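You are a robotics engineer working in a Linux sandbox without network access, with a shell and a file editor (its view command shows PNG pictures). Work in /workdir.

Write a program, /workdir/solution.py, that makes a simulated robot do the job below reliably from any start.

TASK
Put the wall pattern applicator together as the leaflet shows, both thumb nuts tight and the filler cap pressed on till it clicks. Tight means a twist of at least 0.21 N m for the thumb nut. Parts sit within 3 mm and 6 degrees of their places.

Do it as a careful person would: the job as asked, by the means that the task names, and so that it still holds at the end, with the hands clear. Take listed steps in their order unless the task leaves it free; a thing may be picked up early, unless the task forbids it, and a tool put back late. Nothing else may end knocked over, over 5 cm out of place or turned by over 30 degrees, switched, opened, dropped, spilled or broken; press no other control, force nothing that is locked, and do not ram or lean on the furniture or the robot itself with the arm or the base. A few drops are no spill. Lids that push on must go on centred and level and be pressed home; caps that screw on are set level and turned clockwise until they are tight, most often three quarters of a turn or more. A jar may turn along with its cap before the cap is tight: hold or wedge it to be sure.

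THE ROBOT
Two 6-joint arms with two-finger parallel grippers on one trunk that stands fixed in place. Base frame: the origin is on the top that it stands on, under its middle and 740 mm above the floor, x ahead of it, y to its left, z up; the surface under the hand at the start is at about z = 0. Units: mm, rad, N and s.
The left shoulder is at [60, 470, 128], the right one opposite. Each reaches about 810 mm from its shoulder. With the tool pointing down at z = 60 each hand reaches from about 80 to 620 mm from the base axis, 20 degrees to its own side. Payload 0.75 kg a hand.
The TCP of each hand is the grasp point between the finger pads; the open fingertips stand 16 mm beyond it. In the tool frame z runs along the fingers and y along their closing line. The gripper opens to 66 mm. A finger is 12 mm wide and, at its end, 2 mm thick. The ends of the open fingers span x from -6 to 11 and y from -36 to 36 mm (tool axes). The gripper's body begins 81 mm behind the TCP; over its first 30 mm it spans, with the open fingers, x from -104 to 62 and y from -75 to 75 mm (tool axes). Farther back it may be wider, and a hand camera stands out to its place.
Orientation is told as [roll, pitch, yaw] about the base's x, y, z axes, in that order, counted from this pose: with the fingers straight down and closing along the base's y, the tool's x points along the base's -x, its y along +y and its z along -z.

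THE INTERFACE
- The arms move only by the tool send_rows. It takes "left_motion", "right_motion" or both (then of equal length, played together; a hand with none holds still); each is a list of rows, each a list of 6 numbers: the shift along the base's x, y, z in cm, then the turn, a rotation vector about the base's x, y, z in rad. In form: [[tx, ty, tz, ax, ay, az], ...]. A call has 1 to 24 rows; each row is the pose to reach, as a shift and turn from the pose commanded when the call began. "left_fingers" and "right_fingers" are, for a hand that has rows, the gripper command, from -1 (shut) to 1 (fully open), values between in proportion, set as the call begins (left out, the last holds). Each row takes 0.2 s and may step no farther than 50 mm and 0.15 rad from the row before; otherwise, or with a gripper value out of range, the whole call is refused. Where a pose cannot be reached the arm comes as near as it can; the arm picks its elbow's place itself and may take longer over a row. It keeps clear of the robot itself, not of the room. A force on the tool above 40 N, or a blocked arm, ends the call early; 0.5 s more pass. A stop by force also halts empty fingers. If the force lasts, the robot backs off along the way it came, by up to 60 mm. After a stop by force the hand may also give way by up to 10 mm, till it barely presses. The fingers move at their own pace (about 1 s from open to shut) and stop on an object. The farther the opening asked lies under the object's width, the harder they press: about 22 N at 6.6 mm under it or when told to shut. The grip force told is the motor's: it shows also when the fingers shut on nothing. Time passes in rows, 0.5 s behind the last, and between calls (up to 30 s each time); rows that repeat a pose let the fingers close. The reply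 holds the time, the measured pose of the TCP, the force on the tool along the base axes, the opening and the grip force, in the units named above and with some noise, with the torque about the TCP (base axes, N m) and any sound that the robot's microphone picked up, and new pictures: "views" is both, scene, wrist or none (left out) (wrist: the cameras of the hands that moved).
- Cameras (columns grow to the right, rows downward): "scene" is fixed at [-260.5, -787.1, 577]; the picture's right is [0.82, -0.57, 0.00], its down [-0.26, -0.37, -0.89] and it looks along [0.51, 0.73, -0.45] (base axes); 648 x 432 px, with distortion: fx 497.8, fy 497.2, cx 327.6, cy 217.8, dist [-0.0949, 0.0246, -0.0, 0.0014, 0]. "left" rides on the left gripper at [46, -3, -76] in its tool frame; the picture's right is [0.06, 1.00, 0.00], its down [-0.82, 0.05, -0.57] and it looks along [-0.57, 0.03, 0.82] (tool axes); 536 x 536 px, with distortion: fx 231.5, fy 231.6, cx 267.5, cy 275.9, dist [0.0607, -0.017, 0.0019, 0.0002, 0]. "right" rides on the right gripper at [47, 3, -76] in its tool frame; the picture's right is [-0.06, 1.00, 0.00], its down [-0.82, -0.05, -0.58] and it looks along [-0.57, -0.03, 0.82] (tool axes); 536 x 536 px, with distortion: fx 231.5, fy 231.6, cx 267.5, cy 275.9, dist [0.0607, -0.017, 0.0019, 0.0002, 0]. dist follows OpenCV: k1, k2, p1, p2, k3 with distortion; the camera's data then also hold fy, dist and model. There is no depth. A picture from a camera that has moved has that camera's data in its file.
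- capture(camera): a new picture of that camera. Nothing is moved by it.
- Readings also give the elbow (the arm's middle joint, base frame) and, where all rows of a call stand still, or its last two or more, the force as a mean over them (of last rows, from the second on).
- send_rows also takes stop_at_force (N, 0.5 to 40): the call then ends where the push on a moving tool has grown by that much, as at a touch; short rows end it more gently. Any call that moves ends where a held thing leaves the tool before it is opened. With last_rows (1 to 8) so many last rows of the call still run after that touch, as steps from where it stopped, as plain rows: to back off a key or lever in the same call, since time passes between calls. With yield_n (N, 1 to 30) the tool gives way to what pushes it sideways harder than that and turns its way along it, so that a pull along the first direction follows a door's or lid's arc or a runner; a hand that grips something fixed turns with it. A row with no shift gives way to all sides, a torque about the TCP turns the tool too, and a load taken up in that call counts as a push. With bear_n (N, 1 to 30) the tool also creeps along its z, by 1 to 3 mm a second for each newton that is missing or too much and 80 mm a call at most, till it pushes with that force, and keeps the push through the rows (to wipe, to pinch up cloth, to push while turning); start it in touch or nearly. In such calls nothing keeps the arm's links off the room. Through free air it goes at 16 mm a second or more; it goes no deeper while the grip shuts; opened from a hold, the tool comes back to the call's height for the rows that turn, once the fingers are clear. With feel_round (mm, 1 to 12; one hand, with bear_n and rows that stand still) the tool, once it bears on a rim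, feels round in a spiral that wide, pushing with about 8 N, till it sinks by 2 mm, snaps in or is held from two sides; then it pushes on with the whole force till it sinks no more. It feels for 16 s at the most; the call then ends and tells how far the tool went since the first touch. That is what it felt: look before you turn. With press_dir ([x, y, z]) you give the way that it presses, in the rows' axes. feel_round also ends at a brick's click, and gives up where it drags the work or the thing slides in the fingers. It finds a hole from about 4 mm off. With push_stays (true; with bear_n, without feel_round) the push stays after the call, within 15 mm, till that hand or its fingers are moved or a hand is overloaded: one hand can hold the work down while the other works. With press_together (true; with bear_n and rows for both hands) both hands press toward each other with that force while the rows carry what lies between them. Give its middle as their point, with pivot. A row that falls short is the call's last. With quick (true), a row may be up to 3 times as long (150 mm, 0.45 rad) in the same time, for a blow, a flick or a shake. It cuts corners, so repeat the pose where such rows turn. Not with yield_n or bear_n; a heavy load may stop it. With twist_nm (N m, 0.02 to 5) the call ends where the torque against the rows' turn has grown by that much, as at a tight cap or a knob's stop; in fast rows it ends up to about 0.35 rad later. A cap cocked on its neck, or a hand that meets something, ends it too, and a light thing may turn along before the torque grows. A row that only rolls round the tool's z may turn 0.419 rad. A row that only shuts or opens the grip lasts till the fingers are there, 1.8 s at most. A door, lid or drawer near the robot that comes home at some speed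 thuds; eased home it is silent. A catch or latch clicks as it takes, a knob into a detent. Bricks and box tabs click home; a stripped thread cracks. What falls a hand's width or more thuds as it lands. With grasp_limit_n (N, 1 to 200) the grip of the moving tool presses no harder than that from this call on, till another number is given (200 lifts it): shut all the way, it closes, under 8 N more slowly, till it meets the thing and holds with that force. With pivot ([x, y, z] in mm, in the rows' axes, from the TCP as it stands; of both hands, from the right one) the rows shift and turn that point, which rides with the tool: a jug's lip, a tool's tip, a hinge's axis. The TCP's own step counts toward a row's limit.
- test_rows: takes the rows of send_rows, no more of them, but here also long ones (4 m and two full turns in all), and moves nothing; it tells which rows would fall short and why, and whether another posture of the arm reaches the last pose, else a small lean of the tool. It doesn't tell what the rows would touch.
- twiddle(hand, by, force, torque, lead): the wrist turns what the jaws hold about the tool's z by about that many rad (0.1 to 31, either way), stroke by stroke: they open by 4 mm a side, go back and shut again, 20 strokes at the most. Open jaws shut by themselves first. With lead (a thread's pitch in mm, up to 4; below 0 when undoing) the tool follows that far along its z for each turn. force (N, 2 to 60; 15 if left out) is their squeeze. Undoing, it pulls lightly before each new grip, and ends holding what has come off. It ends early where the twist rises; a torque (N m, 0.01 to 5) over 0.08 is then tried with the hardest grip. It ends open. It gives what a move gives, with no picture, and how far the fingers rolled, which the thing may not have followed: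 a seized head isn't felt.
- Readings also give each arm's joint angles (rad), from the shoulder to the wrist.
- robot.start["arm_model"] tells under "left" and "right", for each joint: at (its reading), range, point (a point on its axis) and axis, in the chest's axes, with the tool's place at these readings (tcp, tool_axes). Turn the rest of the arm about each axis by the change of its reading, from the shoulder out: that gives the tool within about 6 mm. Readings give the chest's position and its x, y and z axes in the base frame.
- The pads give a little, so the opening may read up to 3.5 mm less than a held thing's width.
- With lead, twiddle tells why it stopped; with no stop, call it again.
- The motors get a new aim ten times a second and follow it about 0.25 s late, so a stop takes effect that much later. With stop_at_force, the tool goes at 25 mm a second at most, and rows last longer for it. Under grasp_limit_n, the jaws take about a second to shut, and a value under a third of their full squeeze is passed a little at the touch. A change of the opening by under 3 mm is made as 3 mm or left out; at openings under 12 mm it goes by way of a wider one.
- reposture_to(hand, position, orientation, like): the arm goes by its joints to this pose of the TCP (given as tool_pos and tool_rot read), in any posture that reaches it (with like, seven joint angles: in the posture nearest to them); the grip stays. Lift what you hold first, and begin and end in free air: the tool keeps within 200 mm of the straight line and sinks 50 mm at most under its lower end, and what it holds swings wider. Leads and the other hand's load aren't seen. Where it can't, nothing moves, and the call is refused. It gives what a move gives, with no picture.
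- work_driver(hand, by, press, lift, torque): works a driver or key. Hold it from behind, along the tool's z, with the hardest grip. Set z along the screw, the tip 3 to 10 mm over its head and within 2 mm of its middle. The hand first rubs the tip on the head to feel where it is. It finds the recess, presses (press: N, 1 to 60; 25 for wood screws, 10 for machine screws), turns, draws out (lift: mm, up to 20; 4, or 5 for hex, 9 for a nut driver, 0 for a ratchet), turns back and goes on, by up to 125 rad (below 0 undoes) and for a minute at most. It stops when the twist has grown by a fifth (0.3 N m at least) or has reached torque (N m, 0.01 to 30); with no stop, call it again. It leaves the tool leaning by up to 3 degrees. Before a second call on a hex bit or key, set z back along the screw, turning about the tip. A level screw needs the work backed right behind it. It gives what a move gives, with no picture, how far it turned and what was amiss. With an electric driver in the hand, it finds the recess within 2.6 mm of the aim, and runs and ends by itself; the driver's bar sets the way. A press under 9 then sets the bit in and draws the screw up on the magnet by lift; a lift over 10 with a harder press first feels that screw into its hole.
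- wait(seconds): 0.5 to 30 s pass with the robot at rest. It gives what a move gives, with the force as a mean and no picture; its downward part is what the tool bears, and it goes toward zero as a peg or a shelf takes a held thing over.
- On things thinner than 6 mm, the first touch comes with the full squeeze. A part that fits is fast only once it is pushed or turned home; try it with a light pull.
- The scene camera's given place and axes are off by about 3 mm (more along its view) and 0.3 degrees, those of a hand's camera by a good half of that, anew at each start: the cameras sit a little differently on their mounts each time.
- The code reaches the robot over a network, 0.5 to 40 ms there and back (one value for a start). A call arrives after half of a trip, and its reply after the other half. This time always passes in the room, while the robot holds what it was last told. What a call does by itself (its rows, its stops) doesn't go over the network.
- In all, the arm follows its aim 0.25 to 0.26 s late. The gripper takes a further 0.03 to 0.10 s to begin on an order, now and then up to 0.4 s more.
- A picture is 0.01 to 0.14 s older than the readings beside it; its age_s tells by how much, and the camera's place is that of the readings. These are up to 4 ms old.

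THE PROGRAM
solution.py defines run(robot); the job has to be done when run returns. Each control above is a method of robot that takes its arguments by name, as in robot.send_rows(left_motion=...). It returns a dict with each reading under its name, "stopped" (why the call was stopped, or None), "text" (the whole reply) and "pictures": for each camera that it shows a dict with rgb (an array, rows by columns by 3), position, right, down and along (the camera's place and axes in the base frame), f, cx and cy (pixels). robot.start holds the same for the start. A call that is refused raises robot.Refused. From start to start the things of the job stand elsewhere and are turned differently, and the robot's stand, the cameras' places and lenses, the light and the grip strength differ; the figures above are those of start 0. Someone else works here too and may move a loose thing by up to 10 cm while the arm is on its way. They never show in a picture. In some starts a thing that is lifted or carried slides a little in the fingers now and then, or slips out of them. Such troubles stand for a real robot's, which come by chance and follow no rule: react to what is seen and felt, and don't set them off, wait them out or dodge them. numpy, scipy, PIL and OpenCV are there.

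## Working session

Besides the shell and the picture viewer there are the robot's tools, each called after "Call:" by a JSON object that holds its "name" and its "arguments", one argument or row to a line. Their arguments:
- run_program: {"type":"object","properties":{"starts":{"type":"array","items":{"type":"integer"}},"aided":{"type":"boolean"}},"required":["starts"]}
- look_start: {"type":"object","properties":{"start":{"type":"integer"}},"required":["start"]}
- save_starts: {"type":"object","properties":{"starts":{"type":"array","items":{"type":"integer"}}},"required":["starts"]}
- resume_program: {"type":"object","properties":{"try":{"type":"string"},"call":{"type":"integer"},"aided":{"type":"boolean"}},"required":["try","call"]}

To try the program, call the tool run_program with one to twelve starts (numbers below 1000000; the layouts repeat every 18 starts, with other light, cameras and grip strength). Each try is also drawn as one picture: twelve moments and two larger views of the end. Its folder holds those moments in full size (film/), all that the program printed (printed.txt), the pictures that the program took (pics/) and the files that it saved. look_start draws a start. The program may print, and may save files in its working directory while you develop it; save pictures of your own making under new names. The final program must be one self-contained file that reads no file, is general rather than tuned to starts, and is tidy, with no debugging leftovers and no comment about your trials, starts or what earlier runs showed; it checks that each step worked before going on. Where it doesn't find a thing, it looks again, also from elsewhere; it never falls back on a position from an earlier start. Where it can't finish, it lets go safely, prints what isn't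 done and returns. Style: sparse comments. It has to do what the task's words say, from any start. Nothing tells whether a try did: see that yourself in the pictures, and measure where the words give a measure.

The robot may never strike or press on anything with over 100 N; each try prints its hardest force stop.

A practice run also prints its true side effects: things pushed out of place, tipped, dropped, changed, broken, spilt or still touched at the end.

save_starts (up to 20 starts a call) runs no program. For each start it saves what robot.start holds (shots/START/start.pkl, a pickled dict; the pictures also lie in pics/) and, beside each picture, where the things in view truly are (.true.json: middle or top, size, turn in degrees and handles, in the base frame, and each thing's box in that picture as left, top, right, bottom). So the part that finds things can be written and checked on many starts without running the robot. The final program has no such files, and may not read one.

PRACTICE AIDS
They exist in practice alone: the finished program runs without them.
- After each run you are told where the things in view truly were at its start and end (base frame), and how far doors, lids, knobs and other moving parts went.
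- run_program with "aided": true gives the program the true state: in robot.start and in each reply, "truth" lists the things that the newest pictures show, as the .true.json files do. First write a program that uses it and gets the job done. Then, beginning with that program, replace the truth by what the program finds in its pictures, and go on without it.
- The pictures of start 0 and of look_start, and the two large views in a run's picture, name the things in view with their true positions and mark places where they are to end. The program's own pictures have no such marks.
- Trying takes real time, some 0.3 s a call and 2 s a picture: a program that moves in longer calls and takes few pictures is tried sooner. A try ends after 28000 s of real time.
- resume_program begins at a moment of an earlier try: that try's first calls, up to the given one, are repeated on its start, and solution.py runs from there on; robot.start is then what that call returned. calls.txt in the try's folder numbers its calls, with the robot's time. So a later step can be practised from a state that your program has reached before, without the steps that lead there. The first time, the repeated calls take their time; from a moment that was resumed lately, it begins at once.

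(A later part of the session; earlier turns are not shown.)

View /workdir/runs/042_start3017/film.png

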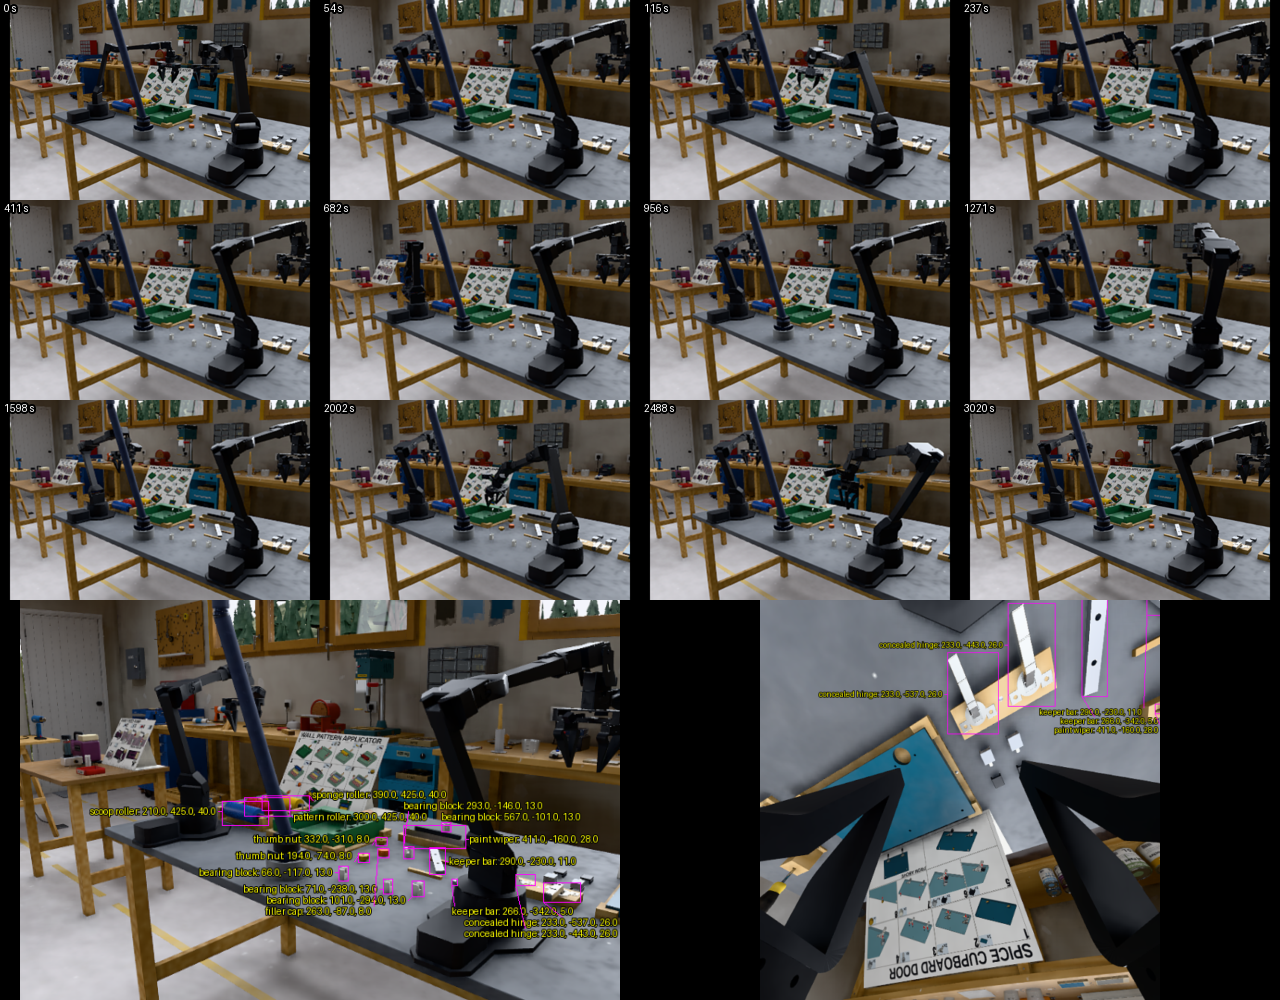

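```bash
cd /workdir && ls && wc -l p/*.py
```

```text
a1.py
a2.py
a3.py
a4.py
a5.py
a6.py
base0.py
build.py
c10.py
c11.py
c12.py
c2.py
c3.py
c4.py
c5.py
c6.py
c7.py
c8.py
c9.py
cache.py
cal.py
cam_004_start0.pkl
cam_006_start0.pkl
cam_006_start13.pkl
cm.py
dev0.py
dev1.py
dev2.py
dev3.py
dev4.py
dev5.py
dev6.py
dev7.py
dev_a.py
dev_b.py
dev_c.py
dev_d.py
dev_h.py
dev_m.py
dev_n.py
dev_s.py
dev_state.py
dev_t.py
e1.py
e2.py
e3.py
e4.py
e5.py
e6.py
en.py
eng.py
final.py
final_v1.py
final_v2.py
fs.py
lg.py
logs.py
lr.py
m10.py
m11.py
m12.py
m13.py
m14.py
m15.py
m16.py
m17.py
m18.py
m19.py
m20.py
m21.py
m22.py
m23.py
m24.py
m25.py
m26.py
m27.py
m28.py
m29.py
m3.py
m30.py
m31.py
m32.py
m33.py
m34.py
m35.py
m36.py
m37.py
m38.py
m39.py
m40.py
m41.py
m42.py
m43.py
m44.py
m45.py
m46.py
m9.py
mem.txt
mock.py
mock2.py
mont.py
mp.py
nb.py
nh.py
off.py
old
p
p_v1
p_v2
p_v3
p_v4
p_v5
pics
pl.py
plot.py
pm.py
px.py
rl.py
rp.py
runs
sag.py
sh.py
shots
sight_014_start0.pkl
sk.py
sk2.py
sk3.py
sk4.py
solution.py
src.py
st.py
start0
state.py
stk.py
sub.py
t1.py
t2.py
t3.py
t4.py
t5.py
t6.py
t7.py
t8.py
t9.py
th.py
top.py
tx.py
v
w1.py
w10.py
w11.py
w12.py
w2.py
w3.py
w4.py
w5.py
w6.py
w7.py
w8.py
w9.py
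z.py
   142 p/0_base.py
   225 p/1_arm.py
   345 p/2_view.py
   111 p/3_parts.py
    99 p/4_calib.py
   196 p/5_plan.py
   169 p/6_find.py
   395 p/7_job.py
   464 p/7_job2.py
    17 p/8_run.py
  2163 total
```

```bash
cd /workdir && cat p/0_base.py p/4_calib.py
```

```text
"""Assembles the wall pattern applicator with two arms and their wrist cameras.

Lengths are in mm, angles in rad, poses are 4x4 matrices in the base frame.
"""
import copy
import itertools
import math
import re
from collections import namedtuple
from contextlib import suppress
from functools import cached_property, lru_cache

import cv2
import numpy as np
from scipy.optimize import least_squares
from scipy.spatial import ConvexHull, KDTree
from scipy.spatial.transform import Rotation

X, Y, Z = np.eye(3)
DEG = math.pi / 180
norm = np.linalg.norm


class Trouble(Exception):
    """A step did not work out."""


# ---------------------------------------------------------------- poses

def shift(x=0.0, y=0.0, z=0.0):
    M = np.eye(4)
    M[:3, 3] = x, y, z
    return M


def turn(vector):
    M = np.eye(4)
    M[:3, :3] = cv2.Rodrigues(np.array(vector, float))[0]
    return M


def exp(d):
    M = turn(d[3:])
    M[:3, 3] = d[:3]
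    return M


def log(M):
    return np.r_[M[:3, 3], Rotation.from_matrix(M[:3, :3]).as_rotvec()]


def inv(M):
    N = np.eye(4)
    N[:3, :3] = M[:3, :3].T
    N[:3, 3] = -M[:3, 3] @ M[:3, :3]
    return N


def apply(M, points):
    return np.asarray(points, float) @ M[:3, :3].T + M[:3, 3]


def placed(M, point):
    """The orientation of M at another point."""
    N = M.copy()
    N[:3, 3] = point
    return N


def apart(A, B):
    """Distance and angle between two poses."""
    cos = (np.sum(A[:3, :3] * B[:3, :3]) - 1) / 2
    return norm(A[:3, 3] - B[:3, 3]), math.acos(min(1, max(-1, cos)))


DOWN = turn(math.pi * Y)


# ---------------------------------------------------------------- kinematics

SIDE = {"left": -1, "right": 1}
UPPER, FORE, HAND = math.hypot(59.5, 300), 300.0, 199.8
CRANK = math.atan2(59.5, 300)
LOW = np.array([-3.0, -1.75, 0.33, -2.9, 0.25, -2.97])
HIGH = np.array([3.0, 1.2, 3.03, 2.9, 2.15, 2.97])
STIFFNESS = np.array([43, 265, 190, 78, 37, 10.4])  # N m per rad


def shoulder(side):
    return np.array([60.0, -470.0 * SIDE[side], 128.0])


def forward(side, q):
    s = SIDE[side]
    return (shift(*shoulder(side)) @ turn(s * q[0] * Z) @ turn(q[1] * Y) @ shift(59.5, 0, 300)
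            @ turn(q[2] * Y) @ shift(z=FORE) @ turn(s * q[3] * Z) @ turn(q[4] * Y)
            @ turn(s * q[5] * Z) @ shift(z=HAND))


def inverse(side, M):
    s = SIDE[side]
    x, y, z = M[:3, 3] - HAND * M[:3, 2] - shoulder(side)
    cos = (x * x + y * y + z * z - UPPER ** 2 - FORE ** 2) / (2 * UPPER * FORE)
    if abs(cos) > 1:
        return None
    bend, waist = math.acos(cos), math.atan2(y, x)
    lift = math.atan2(math.hypot(x, y), z) - math.atan2(FORE * math.sin(bend), UPPER + FORE * cos)
    ca, sa, cb, sb = math.cos(waist), math.sin(waist), math.cos(lift + bend), math.sin(lift + bend)
    W = np.array([[ca * cb, sa * cb, -sb], [-sa, ca, 0], [ca * sb, sa * sb, cb]]) @ M[:3, :3]
    return np.array([s * waist, lift - CRANK, bend + CRANK, s * math.atan2(W[1, 2], W[0, 2]),
                     math.acos(min(1, max(-1, W[2, 2]))), s * math.atan2(W[2, 1], -W[2, 0])])


def levers(q):
    """How far the upper arm, the forearm and the hand each reach out."""
    pitch = q[1] + q[2]
    return np.array([UPPER * math.sin(q[1] + CRANK), FORE * math.sin(pitch),
                     HAND * (math.sin(pitch) * math.cos(q[4]) + math.cos(pitch) * math.cos(q[3]) * math.sin(q[4]))])


def sound(side, q):
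    """Whether the elbow is still bent and the forearm keeps off the trunk."""
    foot, way = shoulder(side)[:2], np.array([math.cos(q[0]), SIDE[side] * math.sin(q[0])])
    return q[2] > 0.45 and norm(foot + min(-foot @ way, levers(q)[:2].sum()) * way) > 62


def ordinary(side, q):
    """Whether the hand hangs low and the joints keep away from where the robot would pick another posture."""
    tool = forward(side, q)
    return sound(side, q) and tool[2, 2] < -0.45 and tool[2, 3] < 420 and levers(q)[:2].sum() > 90


def sag(q):
    """How far each joint's aim has to lead it to bear the arm's weight."""
    upper, fore, hand = levers(q)
    return -1e-5 * np.array([0, 6.4 * upper + 2.9 * fore + 1.1 * hand, 3.6 * fore + 1.7 * hand, 0, 3.3 * hand, 0])


def friction(q):
    """Half of each joint's dead band; it grows with the load on the joint."""
    upper, fore, _ = levers(q)
    return 1e-3 * np.array([5.2, 1.5 + 0.023 * max(upper + fore, 150), 1.3 + 0.026 * max(fore, 120), 2.5, 2.0, 3.0])


# ---------------------------------------------------------------- calibration

def heading(arm, point):
    x, y, _ = point - shoulder(arm.side)
    return math.atan2(y, x)


def outward(azimuth, tilt=0.0, lean=0.0, spin=0.0):
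    """Tool orientation that points down, tilted away along the azimuth."""
    return turn(azimuth * Z) @ turn(-tilt * Y) @ turn(lean * X) @ turn(spin * Z) @ DOWN


def around_shoulder(arm, azimuth, radius, z, tilt=0):
    a = SIDE[arm.side] * azimuth * DEG
    x, y, _ = shoulder(arm.side)
    return placed(outward(a, tilt * DEG), (x + radius * math.cos(a), y + radius * math.sin(a), z))


def viewpoint(arm, point, distance, tilt=0, lean=0, spin=0):
    """Joints that show the point above the fingertips, tilting farther as the reach needs it."""
    for more in range(0, 65, 5):
        R = outward(heading(arm, point), (tilt + more) * DEG, lean * DEG, spin * DEG)
        q = arm.solve(placed(R, point - R[:3, :3] @ (arm.mount[:3, 3] + distance * np.array([-0.15, 0, 0.99]))))
        if q is not None and q[2] > 0.65:
            return q
    return None


def find_mount(arm, views):
    """Finds how the camera sits on the hand from the fingers' outline."""
    blend = copy.copy(views[0])
    blend.rgb = np.mean([view.rgb for view in views], 0)
    guesses = [blend.pose @ shift(*offset) @ blend.back @ blend.tool
               for offset in itertools.product((-4, -2, 0, 2, 4), (-4, -2, 0, 2, 4), (-3, 3))]
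    found = best_fit(finger_shape(blend.width), guesses, [blend], [2, 2, 2, 0.002, 0.002, 0.002],
                     reaches=(6, 5, 3, 2), blinds=None, axes=blend.pose)
    if found.score > 0.5:
        arm.mount = inv(found.pose) @ blend.pose


def frame_outline(views):
    """Rough middle and turn (but for quarter turns) of the green frame."""
    x, y = np.meshgrid(np.arange(0, 800, 4.0), np.arange(-600, 600, 4.0))
    grid = np.stack([x, y, np.full_like(x, TOP - 10)], -1)
    votes, seen = 0, 0
    for view in views:
        pixels = view.pixels(grid)
        free = view.sample(view.free, pixels)
        votes, seen = votes + free * view.tints_at(pixels)[..., TINTS["green"]], seen + free
    mask = cv2.morphologyEx((votes > 0.45 * seen).astype(np.uint8), cv2.MORPH_OPEN, np.ones((7, 7)))
    n, labels, stats, _ = cv2.connectedComponentsWithStats(mask)
    if n < 2 or stats[1:, 4].max() < 1200:
        return None
    middle, _, angle = cv2.minAreaRect(grid[labels == 1 + stats[1:, 4].argmax()][:, :2].astype(np.float32))
    return shift(*middle) @ turn(angle * DEG * Z)


def sight_frame(view, guesses, wide):
    """Fits the frame in one picture and keeps the result to calibrate that arm."""
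    if wide:
        tips = [(0, 0, 0), (0.05, 0, 0), (-0.05, 0, 0), (0, 0.05, 0), (0, -0.05, 0)]
        eye = shift(*view.eye)
        guesses = [eye @ turn(tip) @ inv(eye) @ M @ turn(a * Z)
                   for M in guesses for tip in tips for a in np.arange(-0.09, 0.1, 0.03)]
        guesses = [placed(M, (*view.ground(view.pixels(M[:3, 3]), 0)[0, :2], 0)) for M in guesses]
    guesses = search(FRAME, guesses, [view], 44 if wide else 14, 2, 4 if wide else 1)
    M = best_fit(FRAME, guesses, [view], [15] * 3 + [0.06] * 3, reaches=(8, 6, 4, 3, 2)).pose
    found = fit(FRAME, M, [view], [15] * 3 + [0.06] * 3, (2, 1.5), axes=M)
    if found.score < 0.65 or found.count < 150:
        return None
    lever = inv(found.pose) @ view.pose
    carry = np.block([[np.eye(3), np.cross(np.eye(3), lever[:3, 3])], [np.zeros((3, 3)), np.eye(3)]])
    spread = np.linalg.inv(found.information) + carry @ np.diag([0.25 ** 2] * 3 + [6e-4 ** 2] * 3) @ carry.T
    view.arm.sightings.append((view.q, lever, np.linalg.cholesky(np.linalg.inv(spread)).T))
    return found.pose


def calibrate(arms, frame):
    """Fits each arm's errors and the frame's pose to all sightings; returns that pose."""
    doubt = np.r_[[0.05] * 6, [4] * 3, [0.6] * 3, [0.003] * 3]

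    def pose(x):
        return shift(*x[:2]) @ turn(x[2] * Z)

    def misfit(x):
        out = []
        for arm, fix in zip(arms, x[3:].reshape(2, -1)):
            out.append(fix / doubt)
            for q, lever, weight in arm.sightings:
                out.append(weight @ log(lever @ inv(arm.tool(q, fix) @ arm.mount) @ pose(x)))
        return np.concatenate(out)

    start = np.r_[frame[:2, 3], math.atan2(frame[1, 0], frame[0, 0]), arms[0].fix, arms[1].fix]
    x = least_squares(misfit, start, loss="soft_l1", f_scale=3, x_scale=np.r_[5, 5, 0.02, doubt, doubt],
                      ftol=1e-3, max_nfev=15).x
    arms[0].fix, arms[1].fix = x[3:].reshape(2, -1)
    return pose(x)
```

```bash
cd /workdir && cat p/2_view.py p/3_parts.py
```

```text
# ---------------------------------------------------------------- shapes

def hull(corners):
    """A convex solid as rows (normal, offset); inside, every row is negative."""
    planes = ConvexHull(corners).equations
    return planes[np.unique(planes.round(4), axis=0, return_index=True)[1]]


def cuboid(low, high):
    return np.c_[np.r_[np.eye(3), -np.eye(3)], np.r_[-np.maximum(low, high), np.minimum(low, high)]]


def moved(solids, M):
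    back = inv(M)
    return [solid @ back for solid in solids]


def hidden(solids, eye, points, grow):
    """Which points lie behind or inside the solids, grown by so many mm, seen from the eye."""
    mask = np.zeros(len(points), bool)
    rays = points - eye
    for solid in solids:
        slope = rays @ solid[:, :3].T + 1e-12
        t = (grow - solid[:, 3] - solid[:, :3] @ eye) / slope
        mask |= np.where(slope < 0, t, 0).max(1) < np.where(slope < 0, 1, t).min(1).clip(None, 1)
    return mask


def clearance(solids, points):
    return min(((points @ solid[:, :3].T + solid[:, 3]).max(1).min(initial=np.inf) for solid in solids), default=np.inf)


class Shape:
    """Edges to look for in pictures, with solids and surface points to keep clear of."""

    def __init__(self, spacing):
        self.spacing = spacing
        self.points, self.tangents, self.cloud = (np.zeros((0, 3)) for _ in range(3))
        self.solids, self.bulks, self.barrels, self.fillets = [], [], [], []

    def edges(self, points, tangents):
        self.points = np.r_[self.points, points]
        self.tangents = np.r_[self.tangents, np.broadcast_to(tangents, points.shape)]

    def line(self, a, b, spacing=None):
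        a, b = np.array(a, float), np.array(b, float)
        length = norm(b - a)
        n = max(1, round(length / (spacing or self.spacing)))
        end = min(0.25, 0.8 / length)
        self.edges(a + (end + (1 - 2 * end) * (np.arange(n)[:, None] + 0.5) / n) * (b - a), (b - a) / length)

    def outline(self, corners, spacing=None):
        for a, b in zip(corners, corners[1:] + corners[:1]):
            self.line(a, b, spacing)

    def rectangle(self, x0, x1, y0, y1, z, spacing=None):
        self.outline([(x0, y0, z), (x1, y0, z), (x1, y1, z), (x0, y1, z)], spacing)

    def circle(self, centre, radius, n, axis=2):
        a = np.arange(n) * 2 * math.pi / n
        plane = np.roll(np.eye(3), -axis - 1, 0)[:2]
        self.edges(centre + radius * np.c_[np.cos(a), np.sin(a)] @ plane, np.c_[-np.sin(a), np.cos(a)] @ plane)

    def box(self, low, high, drawn=False, grain=5):
        self.solids.append(cuboid(low, high))
        self.bulks.append(np.array(list(itertools.product(*zip(low, high))), float))
        steps = [np.linspace(a, b, math.ceil(abs(b - a) / grain) + 1) for a, b in zip(low, high)]
        grid = np.stack(np.meshgrid(*steps), -1).reshape(-1, 3)
        self.cloud = np.r_[self.cloud, grid[((grid == low) | (grid == high)).any(1)]]
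        if drawn:
            for z in low[2], high[2]:
                self.rectangle(low[0], high[0], low[1], high[1], z)
            for x, y in itertools.product((low[0], high[0]), (low[1], high[1])):
                self.line((x, y, low[2]), (x, y, high[2]), 2)

    def barrel(self, foot, radius, length, n=0, axis=2):
        axes, foot = np.roll(np.eye(3), -axis - 1, 0), np.array(foot, float)
        sides = 8 if radius < 5 else 20
        a = np.arange(sides) * 2 * math.pi / sides
        ring = np.c_[np.cos(a), np.sin(a)] @ axes[:2]
        normals = np.r_[ring, [axes[2], -axes[2]]]
        self.solids.append(np.c_[normals, -normals @ foot - np.r_[[radius * math.cos(a[1] / 2)] * sides, length, 0]])
        along = np.linspace(0, length, math.ceil(length / 5) + 1)[:, None, None] * axes[2]
        self.bulks.append((foot + radius * ring + along[[0, -1]]).reshape(-1, 3))
        self.cloud = np.r_[self.cloud, (foot + radius * ring + along).reshape(-1, 3), [foot, foot + length * axes[2]]]
        if n:
            self.barrels.append((foot, axes[2], radius, length * np.linspace(0.15, 0.85, n)[:, None]))

    @cached_property
    def middle(self):
        return (self.cloud.min(0) + self.cloud.max(0)) / 2

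    @cached_property
    def radius(self):
        return norm(self.cloud - self.middle, axis=1).max()

    def seen_from(self, eye):
        """Edge points and tangents that the shape itself does not hide."""
        points, tangents = [self.points], [self.tangents]
        for foot, axis, radius, heights in self.barrels:
            out = eye - foot - axis * ((eye - foot) @ axis)
            k = min(radius / norm(out), 1)
            out = out / norm(out)
            across = np.cross(axis, out) * math.sqrt(1 - k * k)
            for side in -1, 1:
                points.append(foot + radius * (k * out + side * across) + heights * axis)
                tangents.append(np.broadcast_to(axis, points[-1].shape))
        for radius, z, rounding in self.fillets:
            out = np.array([(math.cos(a), math.sin(a), 0) for a in np.arange(0, 360, 9) * DEG])
            core = (radius - rounding) * out + (z - rounding) * Z
            slope = -((eye - core) * out).sum(1, keepdims=True) / (eye[2] - z + rounding + 1e-9)
            far = slope[:, 0] > 0
            points.append((core + rounding * (out + slope * Z) / np.hypot(1, slope))[far])
            tangents.append(np.cross(Z, out[far]))
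        points, tangents = np.concatenate(points), np.concatenate(tangents)
        shown = ~hidden(self.solids, eye, points, -0.15)
        return points[shown], tangents[shown]


FINGER = np.array([(-1.4, 0, 16.6), (8.4, 0, 16.6), (8.4, 1.9, 16.6), (-1.4, 1.9, 16.6), (16.7, 20.3, -25),
                   (-16, 20.3, -25), (-27, 3, -55), (24, 3, -55), (24, 30, -60), (-27, 30, -60)])
FINGER_SOLID = hull(FINGER)
PADS, TIPS = 12 * Z, 16.6 * Z
PALM = [((-35, -75, -112), (25, 75, -75)), ((-105, -23, -128), (-35, 23, -80)),
        ((25, -12, -100), (53, 12, -52)), ((-40, -40, -235), (62, 40, -100))]
PALM_SOLIDS = [cuboid(*box) for box in PALM]
PALM_CORNERS = np.array([corner for box in PALM for corner in itertools.product(*zip(*box))], float)


def finger_solids(width):
    solid = FINGER_SOLID @ shift(y=-width / 2)
    return [solid, solid * [1, -1, 1, 1]]


def finger_corners(width):
    corners = FINGER + width / 2 * Y
    return [corners, corners * [1, -1, 1]]


def finger_shape(width):
    shape = Shape(1.5)
    for s in -1, 1:
        y = s * width / 2
        shape.line((8.42, y + s * 1.88, 16.6), (16.65, y + s * 20.32, -25))
        shape.line((-1.4, y - s * 0.08, 16.6), (-23.56, y + s * 6.02, -45))
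        shape.line((-1.4, y - s * 0.08, 16.6), (8.42, y - s * 0.08, 16.6), 1)
    return shape


# ---------------------------------------------------------------- pictures

HUES = {"red": (345, 26, 0.45), "orange": (11, 17, 0.35), "wood": (28, 16, 0.25), "yellow": (38.5, 22, 0.25),
        "green": (95, 70, 0.15), "blue": (205, 35, 0.45)}  # first hue, span, least saturation
TINTS = {name: k for k, name in enumerate(["bare", "pale", *HUES])}


def camera_pose(picture):
    u, _, v = np.linalg.svd(np.array([picture["right"], picture["down"], picture["along"]]).T)
    M = shift(*picture["position"])
    M[:3, :3] = u @ v
    return M


class View:
    """A picture from a wrist camera."""

    def __init__(self, arm, picture):
        self.arm, self.q, self.width = arm, arm.q.copy(), arm.width
        self.rgb = picture["rgb"]
        self.size = self.rgb.shape[0]
        self.lens = np.array([[picture["f"], 0, picture["cx"]], [0, picture["fy"], picture["cy"]], [0, 0, 1]])
        self.dist = np.array(picture["dist"], float)
        self.update()

    def update(self):
        self.tool = self.arm.tool(self.q)
        self.pose = self.tool @ self.arm.mount
        self.eye, self.back = self.pose[:3, 3], inv(self.pose)

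    def pixels(self, points):
        points = apply(self.back, points)
        k1, k2, p1, p2 = self.dist[:4]
        x, y = (np.clip(points[..., i] / np.maximum(points[..., 2], 1e-3), -1.6, 1.6) for i in (0, 1))
        r = x * x + y * y
        k = 1 + r * (k1 + k2 * r)
        u = x * k + 2 * p1 * x * y + p2 * (r + 2 * x * x)
        v = y * k + p1 * (r + 2 * y * y) + 2 * p2 * x * y
        return np.stack([u, v], -1) * self.lens.diagonal()[:2] + self.lens[:2, 2]

    def ground(self, pixels, z):
        """Where the pixels' rays meet the level z."""
        flat = cv2.undistortPoints(np.array(pixels, float).reshape(-1, 1, 2), self.lens, self.dist)[:, 0]
        rays = np.c_[flat, np.ones(len(flat))] @ self.pose[:3, :3].T
        return self.eye + rays * ((z - self.eye[2]) / np.minimum(rays[:, 2], -1e-3))[:, None]

    @property
    @lru_cache(8)
    def image(self):
        return cv2.GaussianBlur(self.rgb.astype(np.float32), (0, 0), 0.6)

    @cached_property
    def free(self):
        """Pixels that the fingers leave free."""
        mask = np.ones((self.size, self.size), np.uint8)
        t = np.linspace(0, 1, 7)[:, None, None, None]
        for corners in finger_corners(self.width):
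            chords = (t * corners[:, None] + (1 - t) * corners).reshape(-1, 3)
            cv2.fillConvexPoly(mask, cv2.convexHull(self.pixels(apply(self.tool, chords)).astype(np.int32)), 0)
        mask[[0, -1]] = mask[:, [0, -1]] = mask[int(0.8 * self.size):] = 0
        return cv2.erode(mask, np.ones((7, 7))) > 0

    def sample(self, layer, pixels):
        at = (pixels + 0.5).astype(int).clip(0, self.size - 1)
        return layer[at[..., 1], at[..., 0]]

    def shows(self, points):
        return self.sample(self.free, self.pixels(points))

    @property
    @lru_cache(12)
    def contrast(self):
        """How well an edge of each of eight directions fits at each pixel."""
        image = cv2.GaussianBlur(self.image, (0, 0), 0.8)
        gx, gy = cv2.Sobel(image, -1, 1, 0) / 8, cv2.Sobel(image, -1, 0, 1) / 8
        xx, xy, yy = (gx * gx).sum(2), (gx * gy).sum(2), (gy * gy).sum(2)
        slopes = [np.sqrt(np.abs(xx * c * c + 2 * xy * c * s + yy * s * s))
                  for c, s in ((math.cos(a), math.sin(a)) for a in np.arange(8) * math.pi / 8)]
        total = np.sqrt(xx + yy) + 8
        return np.array([100 * (slopes[k] - slopes[k - 4]) / total * self.free for k in range(8)], np.int8)

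    @cached_property
    def tints(self):
        """For each pixel, a bit for each of TINTS that it has."""
        top, bottom = self.image.max(2), self.image.min(2)
        bare = (top - bottom < 0.25 * top) & (top > 60) & (top < 230) & self.free
        table = np.median(self.image[bare if bare.sum() > 2000 else self.free], 0) + 1
        for spread in (161, 161), (61, 61):
            ratio = self.image / table
            top, bottom = ratio.max(2), ratio.min(2)
            bare = ((top - bottom < 0.12 * top) & (top > 0.7) & (top < 1.17) & self.free).astype(np.float32)[..., None]
            table = (cv2.blur(self.image * bare, spread) + 0.01 * table) / (cv2.blur(bare, spread)[..., None] + 0.01)
        hue, saturation, value = cv2.split(cv2.cvtColor((self.image / table).astype(np.float32), cv2.COLOR_RGB2HSV))
        grey = (saturation < 0.22) & (value > 0.55)
        pale = grey & (value + 2.5 * saturation * (abs(hue - 50) < 25) > 1.17)
        hues = [(saturation > least) & (value > 0.3) & ((hue - low) % 360 < span) for low, span, least in HUES.values()]
        return np.packbits(np.dstack([grey & ~pale, pale, *hues]), axis=-1)

    def tints_at(self, pixels):
        return np.unpackbits(self.sample(self.tints, pixels), axis=-1)


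# ---------------------------------------------------------------- fitting shapes to pictures

def trace(view, shape, M, blinds=None):
    """The shape's visible edge points with their pixels and the edges' normals there."""
    points, tangents = shape.seen_from(apply(inv(M), view.eye))
    world = apply(M, points)
    pixels = view.pixels(world)
    keep = (pixels > 4).all(1) & (pixels < view.size - 5).all(1)
    if blinds is not None:
        keep &= ~hidden(moved(finger_solids(view.width), view.tool), view.eye, world, 1.3)
        keep &= ~hidden(blinds, view.eye, world, 0.8)
    along = view.pixels(world[keep] + 0.1 * tangents[keep] @ M[:3, :3].T) - pixels[keep]
    along /= norm(along, axis=1, keepdims=True) + 1e-12
    return points[keep], pixels[keep], along[:, ::-1] * [-1, 1]


def match(view, pixels, normals, reach):
    """Offset along each normal to the likeliest edge within reach, and a weight for it."""
    steps = np.arange(-reach - 1.5, reach + 1.6, 0.5)
    line = pixels[:, None] + normals[:, None] * steps[:, None]
    aside = (normals[:, ::-1] * [-1, 1])[:, None]
    profile = sum(cv2.remap(view.image, (line + k * aside).astype(np.float32), None, cv2.INTER_CUBIC,
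                            borderMode=cv2.BORDER_REPLICATE) for k in (-1, 0, 1)) / 3
    slope = norm(profile[:, 2:] - profile[:, :-2], axis=2)
    before, here, after = slope[:, :-2], slope[:, 1:-1], slope[:, 2:]
    merit = ((here >= after) & (here > before)) * np.minimum(here, 25) * np.exp(-1.4 * (steps[2:-2] / reach) ** 2)
    best = np.arange(len(pixels)), merit.argmax(1)
    a, b, c = before[best], here[best], after[best]
    offset = steps[2:-2][best[1]] + 0.25 * (a - c) / np.minimum(a - 2 * b + c, -1e-6)
    return offset, ((merit[best] > 0) & (b > 4.5)) * np.minimum(b / 20, 1)


Fit = namedtuple("Fit", "pose score count information")


def fit(shape, M, views, doubt, reaches=(4, 3, 2, 1.5), blinds=(), axes=None):
    """Refines the pose M; doubt is how far off it may be along and about the given axes."""
    axes = placed(np.eye(4), M[:3, 3]) if axes is None else axes
    local = inv(axes) @ M
    prior = np.diag(1 / np.array(doubt, float) ** 2)
    d, information, good, count = np.zeros(6), prior, 0, 0
    for reach in (*reaches, reaches[-1]):
        M = axes @ exp(d) @ local
        slopes, offsets, weights = [], [], []
        for view in views:
            points, pixels, normals = trace(view, shape, M, blinds)
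            if len(points):
                world = apply(M, points)
                push = np.stack([((view.pixels(world + 0.01 * e) - pixels) * normals).sum(1) * 100
                                 for e in axes[:3, :3].T], 1)
                slopes.append(np.c_[push, np.cross(apply(exp(d) @ local, points) - d[:3], push)])
                for store, value in zip((offsets, weights), match(view, pixels, normals, reach)):
                    store.append(value)
        if not slopes:
            return Fit(M, 0, 0, prior)
        J, offset, weight = np.concatenate(slopes), np.concatenate(offsets), np.concatenate(weights)
        step = np.zeros(6)
        for scale in 0.6, 0.4, 0.25, 0.25:
            w = weight ** 2 / (1 + ((offset - J @ step) / (scale * reach)) ** 2)
            information = J.T @ (J * w[:, None]) + prior
            step = np.linalg.solve(information, J.T @ (w * offset) - prior @ d)
        d = d + step
        good, count = ((np.abs(offset - J @ step) < 0.7) & (weight > 0)).sum(), len(offset)
    return Fit(axes @ exp(d) @ local, good / count, count, information)


def search(shape, guesses, views, reach, step, best=3, slack=0):
    """Slides each guess over the table and returns the poses whose edges fit best; views may differ by slack steps."""
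    span = np.arange(-reach, reach + 0.01, step)
    moves = np.stack(np.meshgrid(span, span), -1).reshape(-1, 2)
    found = []
    for M in guesses:
        total, count = np.zeros(len(moves)), 10
        for view in views:
            points, pixels, normals = trace(view, shape, M)
            pick = np.flatnonzero(view.sample(view.free, pixels))
            pick = pick[::1 + len(pick) // 120]
            world, pixels = apply(M, points[pick]), pixels[pick]
            way = np.round(np.arctan2(normals[pick, 1], normals[pick, 0]) * 8 / math.pi).astype(int) % 8
            drift = np.stack([view.pixels(world + e) - pixels for e in (X, Y)], 1)
            at = (pixels[:, None] + moves @ drift + 0.5).astype(int).clip(0, view.size - 1)
            merit = view.contrast[way[:, None], at[..., 1], at[..., 0]].sum(0).astype(np.float32)
            near = cv2.dilate(merit.reshape(len(span), -1), np.ones((2 * slack + 1,) * 2)).ravel()
            total += 0.8 * near + 0.2 * merit
            count += len(pick)
        found.append((total.max() / count, shift(*moves[total.argmax()]) @ M))
    return [M for _, M in sorted(found, key=lambda f: -f[0])[:best]]


def best_fit(shape, guesses, views, doubt, **options):
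    return max((fit(shape, M, views, doubt, **options) for M in guesses),
               key=lambda f: f.score * f.count / (f.count + 10))


# ---------------------------------------------------------------- the kit

TOP = 56  # the frame's top above the table
RAIL = 107  # pockets and studs lie this far to each side
STUD, PIN, SLOT, NECK = -26, 26, 86, (120, -50)


def frame_shape():
    shape = Shape(4)
    for s in -1, 1:
        shape.box((-88, s * 96, 0), (140, s * 118, TOP))
        shape.line((-88, s * 118, TOP), (140, s * 118, TOP))
        shape.line((-88, s * 96, TOP), (83, s * 96, TOP))
        shape.line((-88, s * 96, TOP), (-88, s * 118, TOP))
        for x in -88, 140:
            shape.line((x, s * 118, 28), (x, s * 118, TOP))
        for x in -52, 0, 52:
            shape.rectangle(x - 10.4, x + 10.4, s * RAIL - 7.4, s * RAIL + 7.4, TOP, 2)
        for x in SLOT - 2, SLOT + 2:
            shape.line((x, s * 96, TOP), (x, s * RAIL, TOP), 2)
        shape.line((SLOT - 2, s * RAIL, TOP), (SLOT + 2, s * RAIL, TOP), 2)
        shape.barrel((STUD, s * RAIL, TOP), 3, 34)
        shape.barrel((PIN, s * RAIL, TOP), 3, 28)
    shape.box((96, -96, 0), (140, 96, TOP))
    shape.line((96, -96, TOP), (96, 96, TOP))
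    shape.line((140, -118, TOP), (140, 118, TOP))
    shape.box((-88, -96, 0), (-83, 96, 42))
    for x in -88, -83:
        shape.line((x, -96, 42), (x, 96, 42))
    shape.barrel((*NECK, TOP), 10, 8, 3)
    for radius in 10, 6.5:
        shape.circle((*NECK, TOP + 8), radius, 24)
    shape.barrel((140, 0, 40), 15, 94, axis=0)
    return shape


def block_shape():
    shape = Shape(1.6)
    half = [(10, 0), (10, 26), (7.3, 26), (4.3, 22), (4.3, 12.5)]
    profile = half + [(-x, z) for x, z in half[::-1]]
    for y in -7, 7:
        shape.outline([(x, y, z) for x, z in profile])
    for x, z in profile:
        if z != 22:
            shape.line((x, -7, z), (x, 7, z))
    shape.box((-10, -7, 0), (10, 7, 12.5))
    for s in -1, 1:
        shape.box((s * 10, -7, 0), (s * 4.3, 7, 22))
        shape.box((s * 10, -7, 0), (s * 7.3, 7, 26))
    return shape


def roller_shape(radius, end):
    shape = Shape(4)
    shape.barrel((0, 4 - end, 0), radius, 2 * end - 8, 20, axis=1)
    shape.barrel((0, -end, 0), 24.8, 2 * end, axis=1)
    for s in -1, 1:
        shape.circle((0, s * end, 0), 24.8, 40, axis=1)
        shape.barrel((0, s * 83 - 8, 0), 9.9, 16, 8, axis=1)
        shape.circle((0, s * 75, 0), 9.9, 16, axis=1)
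        shape.circle((0, s * 95, 0), 6.2, 12, axis=1)
        shape.barrel((0, s * 105.5 - 10.5, 0), 3.8, 21, 4, axis=1)
    return shape


def wiper_shape():
    shape = Shape(5)
    shape.box((-1.5, -106, 0), (1.5, 106, 33), drawn=True)
    shape.box((-6, -69, 33), (6, 69, 45), drawn=True)
    return shape


def stand_shape(full):
    shape = Shape(4)
    shape.box((-118, -14, 0), (118, 14, 20), drawn=True)
    if full:
        shape.box((-106, -1.5, 5.5), (106, 1.5, 38.5), drawn=True)
        shape.box((-69, -6, 38.5), (69, 6, 50.5), drawn=True)
    return shape


def bar_shape():
    shape = Shape(3)
    shape.box((-68, -10, 0), (68, 10, 10), drawn=True)
    for x, z in itertools.product((STUD, PIN), (0, 10)):
        shape.circle((x, 0, z), 3.5, 16)
    return shape


def nut_shape():
    shape = Shape(2)
    shape.barrel((0, 0, 6), 14.1, 10, 4)
    shape.barrel((0, 0, 0), 7, 6, 2)
    for z, radius, n in (6, 14.1, 30), (16, 14.1, 30), (16, 3, 14), (0, 3, 14), (0, 7, 20), (6, 7, 20):
        shape.circle((0, 0, z), radius, n)
    return shape


def cap_shape():
    shape = Shape(2)
    shape.barrel((0, 0, 0), 14.1, 14, 4)
    shape.barrel((0, 0, 0), 12.2, 16)
    shape.fillets.append((14.05, 16, 1.8))
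    for radius in 10.3, 14.05:
        shape.circle((0, 0, 0), radius, 40)
    return shape


FRAME = frame_shape()
```

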